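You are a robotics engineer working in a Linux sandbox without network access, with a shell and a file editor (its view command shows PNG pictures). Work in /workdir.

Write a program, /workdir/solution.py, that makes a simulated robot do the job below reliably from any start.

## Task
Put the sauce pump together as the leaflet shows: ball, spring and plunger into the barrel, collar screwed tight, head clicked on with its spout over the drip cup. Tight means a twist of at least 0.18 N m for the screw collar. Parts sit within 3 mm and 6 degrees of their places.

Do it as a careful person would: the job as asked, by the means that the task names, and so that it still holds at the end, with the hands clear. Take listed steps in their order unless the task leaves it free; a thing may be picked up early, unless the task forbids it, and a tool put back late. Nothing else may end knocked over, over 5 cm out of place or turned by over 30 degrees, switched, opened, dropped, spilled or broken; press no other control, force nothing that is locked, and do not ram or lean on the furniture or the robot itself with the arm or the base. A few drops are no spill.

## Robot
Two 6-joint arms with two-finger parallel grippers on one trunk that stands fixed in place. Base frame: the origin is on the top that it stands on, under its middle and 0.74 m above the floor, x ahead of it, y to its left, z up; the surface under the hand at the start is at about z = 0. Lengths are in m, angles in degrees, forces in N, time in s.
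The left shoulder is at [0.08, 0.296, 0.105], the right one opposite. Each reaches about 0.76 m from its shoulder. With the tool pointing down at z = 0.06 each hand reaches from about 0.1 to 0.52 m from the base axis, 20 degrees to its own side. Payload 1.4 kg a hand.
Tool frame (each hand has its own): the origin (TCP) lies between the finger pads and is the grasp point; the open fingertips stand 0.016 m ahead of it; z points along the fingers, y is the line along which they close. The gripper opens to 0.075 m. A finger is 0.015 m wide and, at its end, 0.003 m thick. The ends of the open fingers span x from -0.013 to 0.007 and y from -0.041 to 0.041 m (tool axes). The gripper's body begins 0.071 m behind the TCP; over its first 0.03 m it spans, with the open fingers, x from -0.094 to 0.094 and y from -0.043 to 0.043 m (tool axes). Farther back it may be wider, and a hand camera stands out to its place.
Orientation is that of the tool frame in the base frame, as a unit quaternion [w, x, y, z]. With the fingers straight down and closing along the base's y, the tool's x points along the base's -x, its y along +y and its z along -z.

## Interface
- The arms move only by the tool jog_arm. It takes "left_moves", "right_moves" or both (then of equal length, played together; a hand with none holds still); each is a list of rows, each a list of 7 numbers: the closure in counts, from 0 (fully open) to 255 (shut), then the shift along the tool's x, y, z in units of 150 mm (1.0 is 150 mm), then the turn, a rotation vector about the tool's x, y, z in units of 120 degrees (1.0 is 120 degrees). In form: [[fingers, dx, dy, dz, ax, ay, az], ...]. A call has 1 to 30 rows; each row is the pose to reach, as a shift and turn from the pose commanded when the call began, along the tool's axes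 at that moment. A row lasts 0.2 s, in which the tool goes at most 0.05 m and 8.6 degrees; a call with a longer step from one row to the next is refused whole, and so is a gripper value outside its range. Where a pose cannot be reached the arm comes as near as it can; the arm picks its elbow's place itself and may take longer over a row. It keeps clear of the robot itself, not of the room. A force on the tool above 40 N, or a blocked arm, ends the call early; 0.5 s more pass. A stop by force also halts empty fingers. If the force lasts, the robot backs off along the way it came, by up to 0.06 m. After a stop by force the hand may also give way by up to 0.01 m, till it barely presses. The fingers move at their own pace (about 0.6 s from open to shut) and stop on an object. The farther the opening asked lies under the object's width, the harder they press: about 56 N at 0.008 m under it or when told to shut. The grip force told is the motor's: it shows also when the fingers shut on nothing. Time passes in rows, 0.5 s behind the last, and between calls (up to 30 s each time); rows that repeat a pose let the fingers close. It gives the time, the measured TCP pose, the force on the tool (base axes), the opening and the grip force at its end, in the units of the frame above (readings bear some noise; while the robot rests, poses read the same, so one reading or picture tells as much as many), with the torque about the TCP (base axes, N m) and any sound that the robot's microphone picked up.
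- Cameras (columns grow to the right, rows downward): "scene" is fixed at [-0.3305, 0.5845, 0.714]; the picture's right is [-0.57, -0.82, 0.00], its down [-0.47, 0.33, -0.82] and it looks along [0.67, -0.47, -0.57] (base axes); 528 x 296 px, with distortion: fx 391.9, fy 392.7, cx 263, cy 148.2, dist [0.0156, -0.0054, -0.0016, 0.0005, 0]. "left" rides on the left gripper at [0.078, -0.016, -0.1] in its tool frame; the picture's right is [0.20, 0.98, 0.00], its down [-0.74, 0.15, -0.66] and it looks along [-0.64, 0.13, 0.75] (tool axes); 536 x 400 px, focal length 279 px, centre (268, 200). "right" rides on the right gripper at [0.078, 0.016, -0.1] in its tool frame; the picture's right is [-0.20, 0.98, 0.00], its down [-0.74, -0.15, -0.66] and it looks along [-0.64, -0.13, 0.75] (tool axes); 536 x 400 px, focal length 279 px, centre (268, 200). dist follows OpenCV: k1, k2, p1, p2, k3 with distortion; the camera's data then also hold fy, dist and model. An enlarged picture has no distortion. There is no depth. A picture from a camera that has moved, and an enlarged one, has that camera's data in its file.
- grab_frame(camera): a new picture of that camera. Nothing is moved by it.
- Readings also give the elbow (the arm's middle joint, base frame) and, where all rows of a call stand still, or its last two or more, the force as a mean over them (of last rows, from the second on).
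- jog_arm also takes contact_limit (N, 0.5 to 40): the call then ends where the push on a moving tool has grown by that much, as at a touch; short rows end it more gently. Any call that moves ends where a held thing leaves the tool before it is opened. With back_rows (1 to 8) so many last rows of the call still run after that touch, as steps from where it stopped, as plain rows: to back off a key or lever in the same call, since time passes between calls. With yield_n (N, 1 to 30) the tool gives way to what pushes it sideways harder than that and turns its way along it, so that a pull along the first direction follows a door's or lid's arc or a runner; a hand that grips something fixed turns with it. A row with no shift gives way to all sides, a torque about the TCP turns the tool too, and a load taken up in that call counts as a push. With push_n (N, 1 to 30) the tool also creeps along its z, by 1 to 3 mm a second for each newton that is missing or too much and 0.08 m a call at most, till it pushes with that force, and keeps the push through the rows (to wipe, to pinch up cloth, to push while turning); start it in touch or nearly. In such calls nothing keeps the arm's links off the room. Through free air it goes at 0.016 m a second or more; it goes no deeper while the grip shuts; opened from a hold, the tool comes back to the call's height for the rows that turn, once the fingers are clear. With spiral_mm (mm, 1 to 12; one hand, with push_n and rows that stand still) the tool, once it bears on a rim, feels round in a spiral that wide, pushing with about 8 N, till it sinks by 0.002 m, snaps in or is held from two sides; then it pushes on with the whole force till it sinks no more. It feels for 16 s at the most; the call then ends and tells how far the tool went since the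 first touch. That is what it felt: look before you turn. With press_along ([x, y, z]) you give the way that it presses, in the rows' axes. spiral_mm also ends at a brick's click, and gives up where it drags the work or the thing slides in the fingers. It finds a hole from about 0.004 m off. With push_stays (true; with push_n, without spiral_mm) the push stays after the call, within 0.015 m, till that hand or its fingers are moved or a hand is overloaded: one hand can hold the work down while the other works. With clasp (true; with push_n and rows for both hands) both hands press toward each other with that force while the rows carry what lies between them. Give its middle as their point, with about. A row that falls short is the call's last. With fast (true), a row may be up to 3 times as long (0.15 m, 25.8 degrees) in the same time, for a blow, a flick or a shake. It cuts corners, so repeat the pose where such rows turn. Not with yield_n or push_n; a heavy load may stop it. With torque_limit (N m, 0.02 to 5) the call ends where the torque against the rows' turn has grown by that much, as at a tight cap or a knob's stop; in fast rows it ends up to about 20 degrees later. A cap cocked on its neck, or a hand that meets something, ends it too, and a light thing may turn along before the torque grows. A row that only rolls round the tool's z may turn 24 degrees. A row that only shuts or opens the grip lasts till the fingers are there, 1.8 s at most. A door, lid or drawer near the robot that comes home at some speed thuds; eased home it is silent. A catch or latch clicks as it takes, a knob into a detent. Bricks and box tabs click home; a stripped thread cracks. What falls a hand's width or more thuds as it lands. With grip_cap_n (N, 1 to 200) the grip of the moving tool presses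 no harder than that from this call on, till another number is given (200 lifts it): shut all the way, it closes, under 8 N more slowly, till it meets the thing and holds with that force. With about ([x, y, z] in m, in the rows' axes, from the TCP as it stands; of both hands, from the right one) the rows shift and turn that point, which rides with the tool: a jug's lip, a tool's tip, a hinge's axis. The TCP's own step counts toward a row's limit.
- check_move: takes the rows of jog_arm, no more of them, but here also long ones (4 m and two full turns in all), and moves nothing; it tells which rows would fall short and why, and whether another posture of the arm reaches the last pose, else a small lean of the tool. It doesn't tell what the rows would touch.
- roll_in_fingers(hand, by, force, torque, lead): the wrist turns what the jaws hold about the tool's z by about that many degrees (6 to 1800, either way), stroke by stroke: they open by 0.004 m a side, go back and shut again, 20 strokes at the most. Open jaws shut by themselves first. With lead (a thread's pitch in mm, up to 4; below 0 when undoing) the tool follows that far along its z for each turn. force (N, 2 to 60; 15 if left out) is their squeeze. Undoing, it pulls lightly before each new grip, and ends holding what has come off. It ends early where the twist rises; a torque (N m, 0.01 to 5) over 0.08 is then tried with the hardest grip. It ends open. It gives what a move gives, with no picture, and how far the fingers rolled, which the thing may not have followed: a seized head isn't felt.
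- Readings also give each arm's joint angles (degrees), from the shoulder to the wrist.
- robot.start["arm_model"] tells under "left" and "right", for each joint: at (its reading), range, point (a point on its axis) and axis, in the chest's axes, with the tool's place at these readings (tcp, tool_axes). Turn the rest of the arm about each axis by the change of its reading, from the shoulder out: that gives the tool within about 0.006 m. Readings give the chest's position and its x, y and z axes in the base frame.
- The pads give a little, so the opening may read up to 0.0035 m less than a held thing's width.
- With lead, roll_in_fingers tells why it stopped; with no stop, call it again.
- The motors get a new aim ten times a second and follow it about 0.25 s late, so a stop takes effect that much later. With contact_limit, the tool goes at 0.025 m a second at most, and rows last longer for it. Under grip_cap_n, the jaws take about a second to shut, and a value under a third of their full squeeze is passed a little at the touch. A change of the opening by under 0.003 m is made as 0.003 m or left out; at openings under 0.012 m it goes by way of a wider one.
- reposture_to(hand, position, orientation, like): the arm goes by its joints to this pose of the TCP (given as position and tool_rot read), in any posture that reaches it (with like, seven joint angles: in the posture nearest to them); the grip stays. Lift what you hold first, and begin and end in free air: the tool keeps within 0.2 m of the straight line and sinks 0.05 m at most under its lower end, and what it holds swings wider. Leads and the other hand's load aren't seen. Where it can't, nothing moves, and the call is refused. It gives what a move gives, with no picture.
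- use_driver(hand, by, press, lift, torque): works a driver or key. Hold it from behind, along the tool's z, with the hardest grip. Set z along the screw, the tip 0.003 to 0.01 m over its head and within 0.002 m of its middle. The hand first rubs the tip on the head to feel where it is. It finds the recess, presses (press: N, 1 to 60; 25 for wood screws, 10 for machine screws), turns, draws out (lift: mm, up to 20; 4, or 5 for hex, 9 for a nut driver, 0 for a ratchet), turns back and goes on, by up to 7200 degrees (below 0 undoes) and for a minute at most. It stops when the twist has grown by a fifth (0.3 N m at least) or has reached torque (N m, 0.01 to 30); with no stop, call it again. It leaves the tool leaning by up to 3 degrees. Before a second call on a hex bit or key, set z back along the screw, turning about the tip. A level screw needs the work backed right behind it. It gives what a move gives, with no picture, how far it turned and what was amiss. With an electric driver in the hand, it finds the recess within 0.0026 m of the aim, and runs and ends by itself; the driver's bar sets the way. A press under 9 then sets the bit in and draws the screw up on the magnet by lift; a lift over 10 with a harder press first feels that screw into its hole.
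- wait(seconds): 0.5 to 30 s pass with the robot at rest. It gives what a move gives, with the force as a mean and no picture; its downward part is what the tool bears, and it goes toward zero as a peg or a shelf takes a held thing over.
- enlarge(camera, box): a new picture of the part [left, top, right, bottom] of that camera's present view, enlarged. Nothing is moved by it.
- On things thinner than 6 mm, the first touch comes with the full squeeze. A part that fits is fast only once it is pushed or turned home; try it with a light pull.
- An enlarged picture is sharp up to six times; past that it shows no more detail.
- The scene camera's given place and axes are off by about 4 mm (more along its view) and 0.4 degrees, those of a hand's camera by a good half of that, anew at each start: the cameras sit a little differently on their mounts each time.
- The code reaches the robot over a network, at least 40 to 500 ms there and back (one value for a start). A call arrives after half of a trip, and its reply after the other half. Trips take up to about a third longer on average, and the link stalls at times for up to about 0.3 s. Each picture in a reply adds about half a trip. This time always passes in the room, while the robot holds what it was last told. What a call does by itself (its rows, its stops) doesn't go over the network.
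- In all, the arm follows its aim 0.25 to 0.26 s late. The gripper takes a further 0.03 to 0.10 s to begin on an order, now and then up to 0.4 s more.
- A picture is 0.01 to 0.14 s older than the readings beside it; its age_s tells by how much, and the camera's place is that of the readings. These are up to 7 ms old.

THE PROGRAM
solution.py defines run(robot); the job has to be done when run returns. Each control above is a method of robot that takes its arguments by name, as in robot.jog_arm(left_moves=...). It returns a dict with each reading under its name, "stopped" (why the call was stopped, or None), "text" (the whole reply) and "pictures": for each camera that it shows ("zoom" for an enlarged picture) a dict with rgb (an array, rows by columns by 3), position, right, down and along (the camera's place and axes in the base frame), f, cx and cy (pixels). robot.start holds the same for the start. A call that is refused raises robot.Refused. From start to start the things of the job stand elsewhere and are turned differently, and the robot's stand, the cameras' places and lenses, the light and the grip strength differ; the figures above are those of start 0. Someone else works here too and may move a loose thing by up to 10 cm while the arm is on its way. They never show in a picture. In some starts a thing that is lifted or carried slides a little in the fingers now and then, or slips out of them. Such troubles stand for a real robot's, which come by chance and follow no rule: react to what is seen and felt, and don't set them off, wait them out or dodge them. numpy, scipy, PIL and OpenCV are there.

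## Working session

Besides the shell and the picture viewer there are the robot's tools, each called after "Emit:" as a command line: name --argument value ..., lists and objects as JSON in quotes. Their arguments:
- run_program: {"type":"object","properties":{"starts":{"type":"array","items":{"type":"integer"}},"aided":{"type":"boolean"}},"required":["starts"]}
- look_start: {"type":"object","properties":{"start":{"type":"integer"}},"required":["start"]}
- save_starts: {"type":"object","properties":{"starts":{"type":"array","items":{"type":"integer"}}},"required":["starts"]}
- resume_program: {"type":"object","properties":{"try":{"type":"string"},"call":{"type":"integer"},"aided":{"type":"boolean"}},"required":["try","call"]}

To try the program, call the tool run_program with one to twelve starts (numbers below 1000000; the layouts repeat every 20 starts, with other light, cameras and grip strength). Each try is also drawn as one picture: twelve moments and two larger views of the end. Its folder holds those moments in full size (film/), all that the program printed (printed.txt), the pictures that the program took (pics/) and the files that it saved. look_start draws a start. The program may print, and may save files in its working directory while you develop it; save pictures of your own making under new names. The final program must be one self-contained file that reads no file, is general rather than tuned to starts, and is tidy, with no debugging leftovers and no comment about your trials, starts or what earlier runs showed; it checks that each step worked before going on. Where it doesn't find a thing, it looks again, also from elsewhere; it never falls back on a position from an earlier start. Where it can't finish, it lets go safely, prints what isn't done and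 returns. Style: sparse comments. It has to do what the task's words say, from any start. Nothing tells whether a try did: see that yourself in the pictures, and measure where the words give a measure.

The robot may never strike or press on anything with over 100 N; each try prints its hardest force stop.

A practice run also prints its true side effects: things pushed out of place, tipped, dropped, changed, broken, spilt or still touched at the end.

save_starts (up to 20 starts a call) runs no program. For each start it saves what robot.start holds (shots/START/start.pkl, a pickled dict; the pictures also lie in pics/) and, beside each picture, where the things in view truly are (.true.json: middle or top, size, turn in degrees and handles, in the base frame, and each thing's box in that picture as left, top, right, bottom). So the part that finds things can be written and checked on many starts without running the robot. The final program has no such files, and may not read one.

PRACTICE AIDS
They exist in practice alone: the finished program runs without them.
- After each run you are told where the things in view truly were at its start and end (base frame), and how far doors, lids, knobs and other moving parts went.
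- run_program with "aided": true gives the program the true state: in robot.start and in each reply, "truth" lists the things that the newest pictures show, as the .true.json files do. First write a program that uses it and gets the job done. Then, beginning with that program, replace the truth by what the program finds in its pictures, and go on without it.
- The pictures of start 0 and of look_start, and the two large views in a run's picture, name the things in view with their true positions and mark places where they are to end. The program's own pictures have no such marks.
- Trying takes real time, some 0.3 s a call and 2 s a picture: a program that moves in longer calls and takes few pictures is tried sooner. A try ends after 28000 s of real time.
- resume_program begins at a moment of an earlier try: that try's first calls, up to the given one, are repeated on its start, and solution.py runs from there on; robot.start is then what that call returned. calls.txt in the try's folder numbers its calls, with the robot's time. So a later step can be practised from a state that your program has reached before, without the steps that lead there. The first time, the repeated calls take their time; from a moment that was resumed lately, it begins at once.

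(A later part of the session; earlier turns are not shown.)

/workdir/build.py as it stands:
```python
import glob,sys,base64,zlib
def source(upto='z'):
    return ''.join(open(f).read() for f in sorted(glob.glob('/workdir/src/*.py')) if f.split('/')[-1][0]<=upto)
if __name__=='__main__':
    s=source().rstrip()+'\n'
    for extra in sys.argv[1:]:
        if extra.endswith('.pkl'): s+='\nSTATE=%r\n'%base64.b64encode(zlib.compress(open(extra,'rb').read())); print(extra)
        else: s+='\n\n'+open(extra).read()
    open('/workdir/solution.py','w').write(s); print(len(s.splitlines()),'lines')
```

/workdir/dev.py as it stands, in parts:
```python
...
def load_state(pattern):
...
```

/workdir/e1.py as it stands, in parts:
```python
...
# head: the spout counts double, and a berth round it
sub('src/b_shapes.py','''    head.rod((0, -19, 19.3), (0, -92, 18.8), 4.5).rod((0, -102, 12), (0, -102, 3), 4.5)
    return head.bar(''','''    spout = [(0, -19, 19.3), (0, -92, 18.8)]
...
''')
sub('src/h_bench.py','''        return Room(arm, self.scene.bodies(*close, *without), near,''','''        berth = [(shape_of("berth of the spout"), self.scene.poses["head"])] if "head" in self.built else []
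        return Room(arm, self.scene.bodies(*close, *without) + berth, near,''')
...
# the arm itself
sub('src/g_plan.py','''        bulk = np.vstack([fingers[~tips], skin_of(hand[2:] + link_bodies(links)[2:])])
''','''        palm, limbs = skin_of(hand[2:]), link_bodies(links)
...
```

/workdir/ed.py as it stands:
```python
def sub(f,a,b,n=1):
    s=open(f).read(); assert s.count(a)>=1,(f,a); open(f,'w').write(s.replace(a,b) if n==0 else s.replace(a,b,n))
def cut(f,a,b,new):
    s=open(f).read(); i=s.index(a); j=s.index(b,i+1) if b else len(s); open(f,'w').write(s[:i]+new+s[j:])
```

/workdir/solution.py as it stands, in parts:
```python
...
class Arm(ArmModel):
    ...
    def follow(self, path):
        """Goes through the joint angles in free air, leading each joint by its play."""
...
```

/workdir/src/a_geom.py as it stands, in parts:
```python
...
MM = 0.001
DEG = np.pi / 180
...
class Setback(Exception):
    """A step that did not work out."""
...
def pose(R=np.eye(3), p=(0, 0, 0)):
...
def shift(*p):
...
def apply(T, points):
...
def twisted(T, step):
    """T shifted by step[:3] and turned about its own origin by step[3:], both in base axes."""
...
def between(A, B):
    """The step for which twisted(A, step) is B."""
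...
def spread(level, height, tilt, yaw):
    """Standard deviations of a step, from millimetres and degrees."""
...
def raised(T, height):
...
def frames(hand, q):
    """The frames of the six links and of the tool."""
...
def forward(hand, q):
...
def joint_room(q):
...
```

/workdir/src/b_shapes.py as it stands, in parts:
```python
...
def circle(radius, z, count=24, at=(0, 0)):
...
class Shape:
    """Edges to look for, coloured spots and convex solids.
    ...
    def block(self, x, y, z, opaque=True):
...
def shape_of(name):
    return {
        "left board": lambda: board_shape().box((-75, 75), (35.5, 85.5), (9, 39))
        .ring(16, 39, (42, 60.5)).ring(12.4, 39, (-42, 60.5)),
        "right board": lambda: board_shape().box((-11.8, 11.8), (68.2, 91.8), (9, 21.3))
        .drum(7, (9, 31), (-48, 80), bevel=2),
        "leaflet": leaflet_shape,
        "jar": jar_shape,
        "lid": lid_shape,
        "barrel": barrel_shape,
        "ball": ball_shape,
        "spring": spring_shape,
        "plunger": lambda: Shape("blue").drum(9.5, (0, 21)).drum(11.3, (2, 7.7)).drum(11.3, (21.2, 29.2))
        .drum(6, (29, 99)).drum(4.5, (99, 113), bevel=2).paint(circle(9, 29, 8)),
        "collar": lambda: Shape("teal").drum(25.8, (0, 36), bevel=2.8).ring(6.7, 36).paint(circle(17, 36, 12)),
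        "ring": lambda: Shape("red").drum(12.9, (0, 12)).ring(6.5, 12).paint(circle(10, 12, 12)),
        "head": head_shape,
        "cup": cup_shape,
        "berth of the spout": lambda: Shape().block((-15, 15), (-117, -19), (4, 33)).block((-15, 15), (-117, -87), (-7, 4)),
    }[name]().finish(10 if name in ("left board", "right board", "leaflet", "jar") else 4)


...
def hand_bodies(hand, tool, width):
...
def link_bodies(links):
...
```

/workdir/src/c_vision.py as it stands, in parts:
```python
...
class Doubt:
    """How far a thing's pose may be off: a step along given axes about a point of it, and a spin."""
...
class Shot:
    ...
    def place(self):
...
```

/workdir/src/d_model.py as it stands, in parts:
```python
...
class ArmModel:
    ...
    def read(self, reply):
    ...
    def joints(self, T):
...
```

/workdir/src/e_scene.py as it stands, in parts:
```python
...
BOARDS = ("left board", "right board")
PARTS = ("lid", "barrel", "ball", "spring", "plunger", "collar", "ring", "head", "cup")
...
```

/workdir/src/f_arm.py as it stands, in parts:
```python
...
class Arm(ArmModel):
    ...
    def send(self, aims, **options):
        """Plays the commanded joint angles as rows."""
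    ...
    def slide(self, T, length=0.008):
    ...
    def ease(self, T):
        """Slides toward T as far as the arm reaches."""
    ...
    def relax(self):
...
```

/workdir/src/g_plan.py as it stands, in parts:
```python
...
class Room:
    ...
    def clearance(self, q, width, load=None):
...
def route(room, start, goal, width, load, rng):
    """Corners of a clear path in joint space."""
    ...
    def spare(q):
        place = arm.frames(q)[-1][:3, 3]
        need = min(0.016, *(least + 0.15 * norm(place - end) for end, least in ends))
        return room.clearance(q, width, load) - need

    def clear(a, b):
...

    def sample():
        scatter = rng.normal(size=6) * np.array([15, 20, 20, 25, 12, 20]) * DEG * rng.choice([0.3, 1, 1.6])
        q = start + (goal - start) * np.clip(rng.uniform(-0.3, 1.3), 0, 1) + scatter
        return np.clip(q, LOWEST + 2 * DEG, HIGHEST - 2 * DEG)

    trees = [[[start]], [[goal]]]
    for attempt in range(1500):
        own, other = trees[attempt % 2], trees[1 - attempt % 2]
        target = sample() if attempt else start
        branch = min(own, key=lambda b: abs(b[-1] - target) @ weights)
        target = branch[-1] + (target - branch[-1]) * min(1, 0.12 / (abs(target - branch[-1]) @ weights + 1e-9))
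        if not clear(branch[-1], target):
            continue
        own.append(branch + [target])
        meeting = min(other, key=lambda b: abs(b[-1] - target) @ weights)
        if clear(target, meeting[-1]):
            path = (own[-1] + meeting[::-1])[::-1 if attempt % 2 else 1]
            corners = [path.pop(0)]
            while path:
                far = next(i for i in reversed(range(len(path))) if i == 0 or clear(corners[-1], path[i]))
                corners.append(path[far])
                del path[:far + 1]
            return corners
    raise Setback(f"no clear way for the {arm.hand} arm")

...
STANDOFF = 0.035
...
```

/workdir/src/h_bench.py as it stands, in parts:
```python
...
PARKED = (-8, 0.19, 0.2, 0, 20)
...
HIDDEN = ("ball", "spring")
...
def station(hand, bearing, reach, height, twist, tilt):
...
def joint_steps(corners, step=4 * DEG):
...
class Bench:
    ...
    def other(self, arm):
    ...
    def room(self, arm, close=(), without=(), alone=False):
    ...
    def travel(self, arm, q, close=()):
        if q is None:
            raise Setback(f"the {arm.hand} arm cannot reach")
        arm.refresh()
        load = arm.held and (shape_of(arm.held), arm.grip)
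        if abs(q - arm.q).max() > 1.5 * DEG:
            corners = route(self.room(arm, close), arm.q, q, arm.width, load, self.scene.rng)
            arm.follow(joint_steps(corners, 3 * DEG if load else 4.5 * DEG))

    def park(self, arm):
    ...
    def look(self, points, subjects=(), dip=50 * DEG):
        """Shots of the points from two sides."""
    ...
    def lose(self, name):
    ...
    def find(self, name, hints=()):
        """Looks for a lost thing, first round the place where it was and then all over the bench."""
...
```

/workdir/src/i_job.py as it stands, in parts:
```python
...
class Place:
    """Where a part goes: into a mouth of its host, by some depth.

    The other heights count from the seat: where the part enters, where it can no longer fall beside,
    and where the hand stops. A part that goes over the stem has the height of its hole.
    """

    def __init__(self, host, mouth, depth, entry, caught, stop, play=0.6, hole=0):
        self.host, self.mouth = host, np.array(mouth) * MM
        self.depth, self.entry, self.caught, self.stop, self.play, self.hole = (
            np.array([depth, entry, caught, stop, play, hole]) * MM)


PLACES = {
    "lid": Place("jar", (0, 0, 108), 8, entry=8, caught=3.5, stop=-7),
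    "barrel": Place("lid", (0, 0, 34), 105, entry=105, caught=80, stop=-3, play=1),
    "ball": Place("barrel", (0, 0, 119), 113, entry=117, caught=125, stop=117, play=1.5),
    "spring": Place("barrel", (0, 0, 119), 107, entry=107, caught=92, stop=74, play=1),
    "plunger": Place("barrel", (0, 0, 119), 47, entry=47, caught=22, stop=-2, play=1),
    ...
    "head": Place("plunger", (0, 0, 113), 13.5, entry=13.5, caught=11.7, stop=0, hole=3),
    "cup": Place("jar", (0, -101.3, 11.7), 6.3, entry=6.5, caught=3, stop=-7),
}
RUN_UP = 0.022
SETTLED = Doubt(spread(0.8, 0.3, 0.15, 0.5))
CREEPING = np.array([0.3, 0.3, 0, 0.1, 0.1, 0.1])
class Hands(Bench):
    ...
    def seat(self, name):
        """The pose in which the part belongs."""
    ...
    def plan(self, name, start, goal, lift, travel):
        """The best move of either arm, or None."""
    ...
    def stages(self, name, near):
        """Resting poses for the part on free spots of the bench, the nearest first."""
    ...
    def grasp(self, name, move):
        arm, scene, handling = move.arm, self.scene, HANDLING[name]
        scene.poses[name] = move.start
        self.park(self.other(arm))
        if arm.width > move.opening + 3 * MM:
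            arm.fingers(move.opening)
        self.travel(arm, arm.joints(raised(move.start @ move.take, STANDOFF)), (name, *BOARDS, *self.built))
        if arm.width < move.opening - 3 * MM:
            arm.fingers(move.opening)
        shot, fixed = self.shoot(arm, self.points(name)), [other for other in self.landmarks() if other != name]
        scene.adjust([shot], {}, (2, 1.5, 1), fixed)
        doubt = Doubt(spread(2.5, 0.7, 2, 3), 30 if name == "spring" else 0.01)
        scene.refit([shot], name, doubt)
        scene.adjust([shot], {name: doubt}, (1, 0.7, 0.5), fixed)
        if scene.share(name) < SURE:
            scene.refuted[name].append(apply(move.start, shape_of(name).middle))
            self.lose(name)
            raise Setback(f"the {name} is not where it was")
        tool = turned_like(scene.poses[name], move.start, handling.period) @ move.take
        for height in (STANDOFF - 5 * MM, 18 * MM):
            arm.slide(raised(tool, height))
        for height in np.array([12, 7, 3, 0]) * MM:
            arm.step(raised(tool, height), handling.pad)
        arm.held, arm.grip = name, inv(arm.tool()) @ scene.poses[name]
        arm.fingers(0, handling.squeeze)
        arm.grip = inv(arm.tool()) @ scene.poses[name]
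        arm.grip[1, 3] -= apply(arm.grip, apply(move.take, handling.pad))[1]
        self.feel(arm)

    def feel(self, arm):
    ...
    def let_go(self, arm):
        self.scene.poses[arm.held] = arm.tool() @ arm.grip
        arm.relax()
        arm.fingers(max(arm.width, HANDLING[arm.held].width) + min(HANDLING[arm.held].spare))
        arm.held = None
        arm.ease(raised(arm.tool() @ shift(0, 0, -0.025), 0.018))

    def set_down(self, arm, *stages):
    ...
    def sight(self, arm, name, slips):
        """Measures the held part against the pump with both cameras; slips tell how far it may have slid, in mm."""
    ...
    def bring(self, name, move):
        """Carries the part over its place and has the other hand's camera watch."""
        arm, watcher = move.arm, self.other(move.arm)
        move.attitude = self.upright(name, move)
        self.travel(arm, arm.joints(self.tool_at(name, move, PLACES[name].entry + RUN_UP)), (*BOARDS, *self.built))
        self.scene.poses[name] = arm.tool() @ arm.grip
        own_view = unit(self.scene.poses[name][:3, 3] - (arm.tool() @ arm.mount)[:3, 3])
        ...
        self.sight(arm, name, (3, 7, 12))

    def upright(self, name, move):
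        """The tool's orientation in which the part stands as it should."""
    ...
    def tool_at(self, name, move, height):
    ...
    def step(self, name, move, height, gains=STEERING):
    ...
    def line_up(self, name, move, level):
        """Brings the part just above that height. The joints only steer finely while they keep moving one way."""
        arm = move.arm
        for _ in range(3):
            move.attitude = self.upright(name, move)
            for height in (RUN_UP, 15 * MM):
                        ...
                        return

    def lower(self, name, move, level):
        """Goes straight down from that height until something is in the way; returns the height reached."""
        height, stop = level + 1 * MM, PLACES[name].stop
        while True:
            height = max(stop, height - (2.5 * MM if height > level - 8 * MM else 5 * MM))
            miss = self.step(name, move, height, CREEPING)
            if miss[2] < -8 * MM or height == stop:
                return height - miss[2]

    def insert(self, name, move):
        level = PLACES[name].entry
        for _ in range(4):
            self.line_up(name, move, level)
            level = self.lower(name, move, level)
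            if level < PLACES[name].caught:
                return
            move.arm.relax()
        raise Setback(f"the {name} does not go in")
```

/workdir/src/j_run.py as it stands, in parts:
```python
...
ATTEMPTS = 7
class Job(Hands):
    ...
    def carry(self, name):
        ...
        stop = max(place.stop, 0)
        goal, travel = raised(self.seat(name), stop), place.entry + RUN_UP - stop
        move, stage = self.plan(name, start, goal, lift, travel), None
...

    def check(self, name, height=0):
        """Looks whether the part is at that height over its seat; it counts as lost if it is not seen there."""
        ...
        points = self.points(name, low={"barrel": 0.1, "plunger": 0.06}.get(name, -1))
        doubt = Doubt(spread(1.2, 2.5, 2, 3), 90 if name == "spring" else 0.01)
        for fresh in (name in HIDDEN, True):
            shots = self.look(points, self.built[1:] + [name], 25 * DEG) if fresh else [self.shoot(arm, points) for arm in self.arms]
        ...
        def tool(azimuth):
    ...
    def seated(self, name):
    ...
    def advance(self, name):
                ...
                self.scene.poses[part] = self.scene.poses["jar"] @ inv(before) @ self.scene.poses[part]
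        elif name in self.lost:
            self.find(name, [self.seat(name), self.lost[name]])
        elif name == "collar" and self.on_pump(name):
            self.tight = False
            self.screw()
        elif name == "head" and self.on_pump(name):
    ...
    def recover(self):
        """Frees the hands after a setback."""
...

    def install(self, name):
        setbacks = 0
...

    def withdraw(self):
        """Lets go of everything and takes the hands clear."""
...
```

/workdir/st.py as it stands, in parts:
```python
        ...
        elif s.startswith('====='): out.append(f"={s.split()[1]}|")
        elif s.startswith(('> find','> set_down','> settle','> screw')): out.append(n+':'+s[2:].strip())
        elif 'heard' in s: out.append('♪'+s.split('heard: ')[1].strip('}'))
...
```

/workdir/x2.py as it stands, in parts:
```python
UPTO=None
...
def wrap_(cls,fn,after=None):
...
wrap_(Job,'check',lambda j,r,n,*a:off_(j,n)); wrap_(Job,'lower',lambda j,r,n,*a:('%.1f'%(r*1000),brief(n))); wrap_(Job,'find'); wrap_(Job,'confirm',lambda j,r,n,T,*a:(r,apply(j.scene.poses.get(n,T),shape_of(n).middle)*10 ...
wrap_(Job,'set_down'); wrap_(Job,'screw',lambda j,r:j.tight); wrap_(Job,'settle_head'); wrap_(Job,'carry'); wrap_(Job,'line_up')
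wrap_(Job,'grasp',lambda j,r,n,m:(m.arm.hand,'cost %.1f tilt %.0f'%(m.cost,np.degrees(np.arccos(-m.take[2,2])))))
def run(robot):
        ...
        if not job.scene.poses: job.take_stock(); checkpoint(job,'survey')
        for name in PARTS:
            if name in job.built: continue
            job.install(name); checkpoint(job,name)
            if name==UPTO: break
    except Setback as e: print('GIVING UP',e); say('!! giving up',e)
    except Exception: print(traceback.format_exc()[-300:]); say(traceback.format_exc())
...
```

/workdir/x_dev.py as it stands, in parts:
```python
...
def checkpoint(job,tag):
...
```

```bash
cd /workdir && cat > e2.py <<'EOF'
from ed import *
cut('src/i_job.py','    def lower(self',None,'''    def lower(self, name, move, level):
        """Goes straight down from that height until something is in the way; returns the height reached."""
        height, reached, stop = level + 1 * MM, level + 5 * MM, PLACES[name].stop
        while True:
            height = max(stop, height - (2.5 * MM if height > level - 8 * MM else 5 * MM))
            before, reached = reached, height - self.step(name, move, height, CREEPING)[2]
            if height == stop or reached - height > (8 if before - reached < 1.5 * MM else 13) * MM:
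                return reached

    def wiggle(self, name, move, level):
        """Feels round for the way in with a light push."""
        arm, T = move.arm, self.tool_at(name, move, level - 4 * MM)
        offsets = np.vstack([circle(2.5 * MM, 0, 6), circle(4 * MM, 0, 8), np.zeros((2, 3))])
        path = [arm.joints(shift(*offset) @ T) for offset in offsets]
        if min(map(joint_room, path)) > 0:
            arm.send([q + arm.trim for q in path])

    def insert(self, name, move):
        level, caught = PLACES[name].entry, PLACES[name].caught
        for _ in range(3):
            self.line_up(name, move, level)
            level = self.lower(name, move, level)
            if level >= caught:
                self.wiggle(name, move, level)
                level = self.lower(name, move, level - 3 * MM)
            if level < caught:
                return
            move.arm.relax()
        raise Setback(f"the {name} does not go in")


''')
sub('src/i_job.py','''        for height in np.array([12, 7, 3, 0]) * MM:
            arm.step(raised(tool, height), handling.pad)
''','''        for height in np.array([12, 7, 3, 0]) * MM:
            miss = arm.step(raised(tool, height), handling.pad)
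        if norm(miss) > 6 * MM:
            arm.relax()
            arm.ease(raised(arm.tool(), STANDOFF))
            self.lose(name)
            raise Setback(f"the fingers do not get round the {name}")
''')
sub('src/j_run.py','''    def check(self, name, height=0):''','''    def check(self, name, height=0, afresh=False):''')
sub('src/j_run.py','''        doubt = Doubt(spread(1.2, 2.5, 2, 3), 90 if name == "spring" else 0.01)
        for fresh in (name in HIDDEN, True):''','''        doubt = Doubt(spread(1.2, 2.5, 2, 3), {"spring": 90, "head": 15}.get(name, 0.01))
        for fresh in (afresh or name in HIDDEN, True):''')
cut('src/j_run.py','    def install(self','    def withdraw','''    def done(self, name):
        hands_free = not any(arm.held for arm in self.arms)
        return hands_free and "jar" not in self.lost and self.seated(name) and (self.tight or name != "collar")

    def install(self, name, action):
        """Begins with the action, and goes on until the part is in its place."""
        setbacks = 0
        for _ in range(2 * ATTEMPTS):
            try:
                self.recover()
                action(name)
            except (Setback, self.robot.Refused) as trouble:
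                print(f"Setback: {trouble}")
                setbacks += 1
            if self.done(name):
                return self.built.append(name)
            if setbacks == ATTEMPTS:
                break
            action = self.advance
        raise Setback(f"the {name} could not be put in its place")

    def assemble(self):
        for name in PARTS:
            self.install(name, self.advance)
        # These two move at a touch, so they get a last look.
        for name in ("head", "cup"):
            self.built.remove(name)
            self.install(name, partial(self.check, afresh=True))

''')
sub('src/j_run.py','''        for name in PARTS:
            job.install(name)
''','''        job.assemble()
''')
open('x2.py','w').write(open('x2.py').read().replace('''            job.install(name); checkpoint(job,name)
            if name==UPTO: break
''','''            job.install(name,job.advance); checkpoint(job,name)
            if name==UPTO: break
        else:
            for name in ("head", "cup"):
                job.built.remove(name)
                job.install(name, partial(job.check, afresh=True))
            checkpoint(job,'end')
''').replace("wrap_(Job,'set_down');","wrap_(Job,'set_down'); wrap_(Job,'wiggle');"))
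sub('st.py',"'> screw')","'> screw','> wiggle')")
EOF
python3 e2.py; sed -n 60,120p dev.py
cat > u32.py <<'EOF'
# size of the last miss in grasps
import glob,re,numpy as np
o=[]
for f in sorted(glob.glob('runs/02[01]*/log.txt')):
    name=None;last=None
    for l in open(f):
        if '> grasp' in l: name=l.split()[-1]
        elif name and ' miss' in l: last=np.array([float(x) for x in l.split('miss [')[1].split(']')[0].split()])
        elif '< grasp' in l or '!! grasp' in l:
            if last is not None: o.append((round(np.linalg.norm(last),1),name,f[5:-8],l.split()[0]))
            name=last=None
print(len(o),np.percentile([x[0] for x in o],[50,90,97]),sorted(o)[-10:])
EOF
python3 u32.py
```

```text
        if lines: cv2.polylines(im,[np.array(P)],False,(150,)*3 if isinstance(c,list) else c)
        for i,p in enumerate(P): cv2.circle(im,p,2,c[i] if isinstance(c,list) else c,-1)
    cv2.putText(im,label,(45,12),0,.45,(0,100,0)); return im
def dumps(run,pattern='*'):
    run=glob.glob(f'/workdir/runs/{run}')[0]; log=pickle.load(open(run+'/log.pkl','rb'))
    ids=sorted({os.path.basename(f).split('_')[0] for f in glob.glob(run+'/pics/*.png')},key=int); w=[(i,x) for i,x in enumerate(log) if x[2]['pictures']]
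    n0=max(int(l.split()[0]) for l in open(run+'/calls.txt') if l.split() and l.split()[0].isdigit())-len(log)+1
    pics={i+n0:(k,x[2]['pictures']) for k,(i,x) in zip(ids[::-1],w[::-1])}
    def pic(n):
        k,P=pics[n]; (c,p),=P.items(); return {**p,'rgb':cv2.imread(f'{run}/pics/{k}_{c}.png')[...,::-1].copy()}
    for f in sorted(glob.glob(f'{run}/refit{pattern}.pkl')):
        d=pickle.load(open(f,'rb')); arms={}
        for a in d['arms']: A=Arm.__new__(Arm); A.__dict__.update(a); arms[A.hand]=A
        shots=[]
        for s in d['shots']:
            S=Shot(arms[s['hand']],arms['left' if s['hand']=='right' else 'right'],pic(s['images'][0][0])); S.q,S.width,S.residue=s['q'],s['width'],s['residue']; S.place()
            S.images+=[Image(S,pic(i[0])) for i in s['images'][1:]]; shots.append(S)
        sc=Scene(); sc.poses=d['poses']; D=Doubt.__new__(Doubt); D.__dict__.update(d['doubt'])
        yield type('D',(),dict(name=d['name'],scene=sc,shots=shots,truth=d['truth'],doubt=D,file=f[14:],images=[i for s in shots for i in s.images]))
def load_state(pattern):
    import __main__; __main__.Doubt=Doubt
    st=pickle.load(open(glob.glob('/workdir/runs/'+pattern)[0],'rb')); job=Job.__new__(Job); job.__dict__.update(st['job']); job.scene=Scene(); job.scene.__dict__.update(st['scene']); job.arms=[]
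    for d in st['arms']: a=Arm.__new__(Arm); a.__dict__.update(d); job.arms.append(a)
    job.truth=st['truth']; return job
148 [0.9   2.2   3.972] [(np.float64(2.8), 'cup', '021_start7', '[574]'), (np.float64(2.9), 'barrel', '021_start7', '[116]'), (np.float64(3.0), 'ring', '020_start13', '[464]'), (np.float64(3.2), 'barrel', '020_start9', '[122]'), (np.float64(3.5), 'spring', '021_start4', '[239]'), (np.float64(4.3), 'head', '021_start5', '[631]'), (np.float64(4.3), 'ring', '020_start9', '[465]'), (np.float64(4.4), 'cup', '021_start11', '[610]'), (np.float64(6.5), 'spring', '021_start10', '[229]'), (np.float64(35.7), 'cup', '021_start1', '[625]')]
```

```bash
cd /workdir && cat > e3.py <<'EOF'
from ed import *
sub('src/i_job.py','if norm(miss) > 6 * MM:','if norm(miss) > 8 * MM:')
sub('src/j_run.py','''                action(name)
            except (Setback, self.robot.Refused) as trouble:
                print(f"Setback: {trouble}")
                setbacks += 1
            if self.done(name):
                return self.built.append(name)
            if setbacks == ATTEMPTS:
                break
''','''                action(name)
                if self.done(name):
                    return self.built.append(name)
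            except (Setback, self.robot.Refused) as trouble:
                print(f"Setback: {trouble}")
                setbacks += 1
                if setbacks == ATTEMPTS:
                    break
''')
sub('src/j_run.py','''        elif name in self.lost:
            self.find(name, [self.seat(name), self.lost[name]])
''','''        if name in self.lost:
            self.find(name, [self.seat(name), self.lost[name]])
        elif self.done(name):
            self.check(name, afresh=True)
''')
EOF
python3 e3.py; cat > u33.py <<'EOF'
from dev import *
for f in sorted(glob.glob('runs/02[01]*/state*_head.pkl')):
    j=load_state(f[5:]); name='cup'; t=time.process_time()
    place,start=PLACES[name],j.scene.poses.get(name)
    if start is None: continue
    goal,travel=j.seat(name),place.entry+RUN_UP
    m=j.plan(name,start,goal,0.045,travel); o='direct'
    if not m:
        o='staged'
        for stage in itertools.islice(j.stages(name,start),0,600,7):
            m=j.plan(name,stage,goal,0.045,travel)
            if m and j.plan(name,start,stage,0.045,STANDOFF): break
            m=None
    s=''
    if m:
        arm=m.arm; arm.held='cup'; arm.grip=inv(m.take); arm.width=0.052
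        q0=arm.joints(raised(m.start@m.take,0.045)); q1=arm.joints(raised(m.goal@m.put,travel))
        oa=j.other(arm); oa.q=station(oa.hand,*PARKED); oa.reading=forward(oa.hand,oa.q)
        t1=time.process_time()
        try: c=len(route(j.room(arm,(*BOARDS,*j.built)),q0,q1,0.052,(shape_of('cup'),arm.grip),j.scene.rng))
        except Setback as e: c=e
        s=f"{arm.hand} cost {m.cost:.1f} tilt {np.degrees(np.arccos(-m.take[2,2])):.0f} route {c} {time.process_time()-t1:.1f}s"
    print(f[5:17],o,s,'seat',goal[:2,3]*1000,'%.1fs'%(time.process_time()-t))
EOF
python3 u33.py
```

```text
020_start12/ direct left cost 3.4 tilt 52 route 7 4.0s seat [192.65   0.67] 7.2s
020_start13/ direct left cost 3.5 tilt 52 route 5 1.9s seat [243.22  54.45] 4.7s
020_start9/s staged  seat [214.39  50.14] 22.0s
021_start1/s staged left cost 4.0 tilt 52 route 7 4.4s seat [219.74 -49.86] 10.6s
021_start10/ direct left cost 4.4 tilt 52 route 8 2.5s seat [225.52 135.41] 5.3s
021_start11/ staged  seat [262.51  26.1 ] 20.2s
021_start4/s direct right cost 3.6 tilt 52 route 5 2.4s seat [179.34 -48.37] 4.5s
021_start5/s staged right cost 3.7 tilt 52 route no clear way for the right arm 8.1s seat [142.52  55.23] 16.9s
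021_start6/s staged  seat [245.28  18.03] 20.2s
021_start7/s staged  seat [276.86 -14.24] 20.7s
021_start8/s direct left cost 3.5 tilt 52 route 5 4.7s seat [257.44 -54.03] 6.7s
```

```bash
cd /workdir && grep -n "RUN_UP" src/*.py && cat > e4.py <<'EOF'
from ed import *
sub('src/b_shapes.py','Shape().block((-15, 15), (-117, -19), (4, 33)).block((-15, 15), (-117, -87), (-7, 4))','Shape().block((-12, 12), (-114, -19), (7, 31)).block((-12, 12), (-114, -90), (-4, 7))')
sub('src/i_job.py','''    and where the hand stops. A part that goes over the stem has the height of its hole.
''','''    and where the hand stops. The run-up begins above the entry. A part that goes over the stem
    has the height of its hole.
''')
sub('src/i_job.py','''play=0.6, hole=0):''','''play=0.6, hole=0, run_up=22):''')
sub('src/i_job.py','''self.play, self.hole = (
            np.array([depth, entry, caught, stop, play, hole]) * MM)''','''self.play, self.hole, self.run_up = (
            np.array([depth, entry, caught, stop, play, hole, run_up]) * MM)''')
sub('src/i_job.py','''entry=6.5, caught=3, stop=-7),''','''entry=6.5, caught=3, stop=-7, run_up=13),''')
sub('src/i_job.py','RUN_UP = 0.022\n','')
sub('src/i_job.py','PLACES[name].entry + RUN_UP','PLACES[name].entry + PLACES[name].run_up')
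sub('src/j_run.py','place.entry + RUN_UP','place.entry + place.run_up')
cut('src/i_job.py','        arm = move.arm\n        for _ in range(3):','    def lower(','''        arm, place = move.arm, PLACES[name]
        for _ in range(3):
            move.attitude = self.upright(name, move)
            for share in (1, 0.68):
                arm.slide(self.tool_at(name, move, level + share * place.run_up), 0.005)
            for share in (0.55, 0.43, 0.32):
                self.step(name, move, level + share * place.run_up)
            self.sight(arm, name, (1.2, 5))
            if norm(between(pose(move.attitude), pose(self.upright(name, move)))) < 1.5 * DEG:
                for share in (0.23, 0.14, 0.07, 0.02):
                    if norm(self.step(name, move, level + share * place.run_up)[:2]) < place.play and share < 0.2:
                        return

''')
sub('src/i_job.py','''        arm.held = None
        arm.ease(raised(arm.tool() @ shift(0, 0, -0.025), 0.018))
''','''        rise = -0.005 if arm.held == "cup" else 0.018
        arm.held = None
        arm.ease(raised(arm.tool() @ shift(0, 0, -0.025), rise))
''')
sub('src/g_plan.py','least + 0.15 * norm(place - end)','least + widening * norm(place - end)')
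sub('src/g_plan.py','''        own, other = trees''','''        widening = 0.15 if attempt < 300 else 0.05
        own, other = trees''')
sub('u33.py','RUN_UP','place.run_up')
EOF
python3 e4.py; python3 u33.py
```

```text
src/i_job.py:27:RUN_UP = 0.022
src/i_job.py:174:        self.travel(arm, arm.joints(self.tool_at(name, move, PLACES[name].entry + RUN_UP)), (*BOARDS, *self.built))
src/i_job.py:209:            for height in (RUN_UP, 15 * MM):
src/j_run.py:19:        goal, travel = raised(self.seat(name), stop), place.entry + RUN_UP - stop
020_start12/ direct left cost 3.0 tilt 45 route 4 1.9s seat [192.65   0.67] 5.1s
020_start13/ direct left cost 3.0 tilt 52 route 5 0.9s seat [243.22  54.45] 3.8s
020_start9/s direct left cost 3.0 tilt 52 route 4 2.3s seat [214.39  50.14] 5.2s
021_start1/s staged right cost 3.2 tilt 45 route 4 1.2s seat [219.74 -49.86] 7.3s
021_start10/ direct left cost 3.6 tilt 52 route no clear way for the left arm 7.2s seat [225.52 135.41] 9.9s
021_start11/ direct left cost 3.0 tilt 52 route 4 2.7s seat [262.51  26.1 ] 5.0s
021_start4/s direct right cost 3.2 tilt 45 route 5 2.9s seat [179.34 -48.37] 4.8s
021_start5/s direct right cost 4.3 tilt 38 route no clear way for the right arm 9.8s seat [142.52  55.23] 12.7s
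021_start6/s direct left cost 3.0 tilt 52 route 4 2.0s seat [245.28  18.03] 4.3s
021_start7/s direct left cost 3.9 tilt 45 route 8 6.9s seat [276.86 -14.24] 9.3s
021_start8/s direct left cost 3.1 tilt 45 route 4 2.2s seat [257.44 -54.03] 4.3s
```

```bash
cd /workdir && cat > u34.py <<'EOF'
from dev import *
def views(bodies,cols,W=520):
    out=[]
    for ax,(o,s) in (((1,0),((0.4,0.5),(-1,-1))),((1,2),((0.4,0.5),(-1,-1))),((0,2),((-0.15,0.5),(1,-1)))):
        im=np.full((400,W,3),255,np.uint8)
        for (sh,T),c in zip(bodies,cols):
            for so in sh.solids:
                P=apply(T,so.corners)[:,ax]; u=((P-o)*s*650).astype(np.int32); cv2.polylines(im,[cv2.convexHull(u)],True,c,1,cv2.LINE_AA)
        out.append(im)
    return np.hstack(out)
ims=[]
for f in sys.argv[1:]:
    j=load_state(f+'/state*_head.pkl'); name='cup'
    place,start=PLACES[name],j.scene.poses.get(name)
    goal,travel=j.seat(name),place.entry+place.run_up
    m=j.plan(name,start,goal,0.045,travel)
    arm=m.arm; arm.held='cup'; arm.grip=inv(m.take); arm.width=0.052
    q0=arm.joints(raised(m.start@m.take,0.045)); q1=arm.joints(raised(m.goal@m.put,travel))
    oa=j.other(arm); oa.q=station(oa.hand,*PARKED); oa.reading=forward(oa.hand,oa.q)
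    room=j.room(arm,(*BOARDS,*j.built)); load=(shape_of('cup'),arm.grip)
    print(f,arm.hand,np.degrees(q0).round(),np.degrees(q1).round(),[round(room.clearance(q,0.052,load)*1000) for q in np.linspace(q0,q1,12)])
    B=room.loose+room.close+room.other_arm; C=[(120,120,120)]*len(B)
    for q,c in ((q0,(200,0,0)),(q1,(0,0,220))):
        L=arm.frames(q); b=hand_bodies(arm.hand,L[-1],0.052)+link_bodies(L); B+=b; C+=[c]*len(b)
    ims.append(views(B,C))
cv2.imwrite('v/a.png',np.vstack(ims))
EOF
python3 u34.py 021_start10 021_start5
```

```text
021_start10 left [-68.   9.  16.  64. -28. 100.] [-45. -49.  73.  14.   1.   1.] [12, 9, 10, 4, 0, 2, 2, 1, -1, -3, 3, 10]
021_start5 right [  55.  -14.   38.   57.   18. -102.] [ 89.  24.   4.  65. -40.  94.] [30, 30, 29, 25, 17, 2, -9, -7, -4, -17, -7, 6]
```

View /workdir/v/a.png

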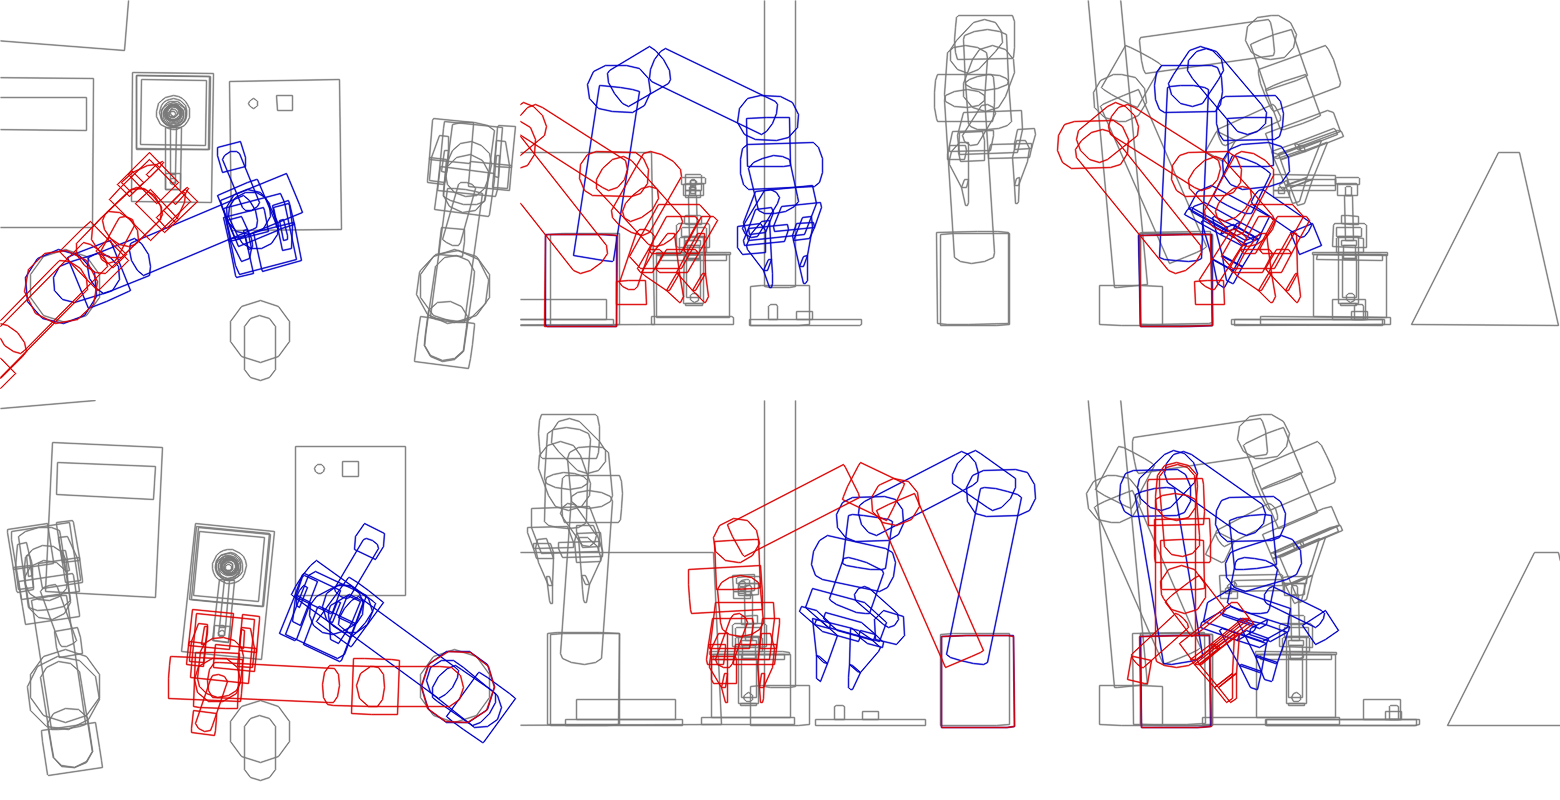

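```bash
cd /workdir && cat > e5.py <<'EOF'
from ed import *
cut('src/g_plan.py','    def sample():','        if not clear(branch[-1], target):','''    def toward_anywhere(tree):
        q = start + (goal - start) * rng.uniform(-0.1, 1.1) + rng.normal(size=6) * np.array([15, 20, 20, 25, 12, 20]) * DEG
        branch = min(tree, key=lambda b: abs(b[-1] - q) @ weights)
        return branch, branch[-1] + (q - branch[-1]) * min(1, 0.12 / (abs(q - branch[-1]) @ weights))

    def nudge(tree):
        branch = tree[int(len(tree) * rng.uniform() ** 0.5)]
        return branch, arm.joints(twisted(arm.frames(branch[-1])[-1], rng.normal(size=6) * spread(25, 12, 5, 12)))

    trees = [[[start]], [[goal]]]
    for attempt in range(2000):
        widening = 0.15 if attempt < 400 else 0.05
        smaller = attempt % 2 if attempt % 6 < 2 else int(len(trees[1]) < len(trees[0]))
        own, other = trees[smaller], trees[1 - smaller]
        branch, target = (nudge if rng.uniform() < 0.5 else toward_anywhere)(own) if attempt else (own[0], start)
''')
sub('src/g_plan.py','        if not clear(branch[-1], target):','        if attempt and joint_room(target) < 2 * DEG or not clear(branch[-1], target):')
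sub('src/g_plan.py','[::-1 if attempt % 2 else 1]','[::-1 if smaller else 1]')
EOF
python3 e5.py; python3 u33.py
```

```text
020_start12/ direct left cost 3.0 tilt 45 route 4 2.2s seat [192.65   0.67] 5.4s
020_start13/ direct left cost 3.0 tilt 52 route 4 1.0s seat [243.22  54.45] 3.9s
020_start9/s direct left cost 3.0 tilt 52 route 5 2.1s seat [214.39  50.14] 5.0s
021_start1/s staged right cost 3.2 tilt 45 route 5 1.5s seat [219.74 -49.86] 7.6s
021_start10/ direct left cost 3.6 tilt 52 route 6 4.4s seat [225.52 135.41] 7.2s
021_start11/ direct left cost 3.0 tilt 52 route 5 1.8s seat [262.51  26.1 ] 4.0s
021_start4/s direct right cost 3.2 tilt 45 route 5 2.0s seat [179.34 -48.37] 4.0s
021_start5/s direct right cost 4.3 tilt 38 route 8 17.5s seat [142.52  55.23] 20.5s
021_start6/s direct left cost 3.0 tilt 52 route 6 4.2s seat [245.28  18.03] 6.5s
021_start7/s direct left cost 3.9 tilt 45 route 6 12.1s seat [276.86 -14.24] 14.5s
021_start8/s direct left cost 3.1 tilt 45 route 4 4.7s seat [257.44 -54.03] 6.7s
```

```bash
cd /workdir && cat > e6.py <<'EOF'
from ed import *
sub('src/h_bench.py','''            corners = route(self.room(arm, close), arm.q, q, arm.width, load, self.scene.rng)
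            arm.follow(joint_steps(corners, 3 * DEG if load else 4.5 * DEG))
''','''            room = self.room(arm, close)
            path = joint_steps(route(room, arm.q, q, arm.width, load, self.scene.rng), (3 if load else 4.5) * DEG)
            rows = [3 if room.clearance(q, arm.width, load) < 0.014 else 1 for q in path]
            arm.follow([q for a, b, n in zip([arm.q] + path, path, rows) for q in np.linspace(a, b, n + 1)[1:]])
''')
EOF
python3 e6.py; python3 build.py x_dev.py x2.py; python3 -m pyflakes solution.py 2>&1 | head
```

```text
2157 lines
python3.13: No module named pyflakes
```

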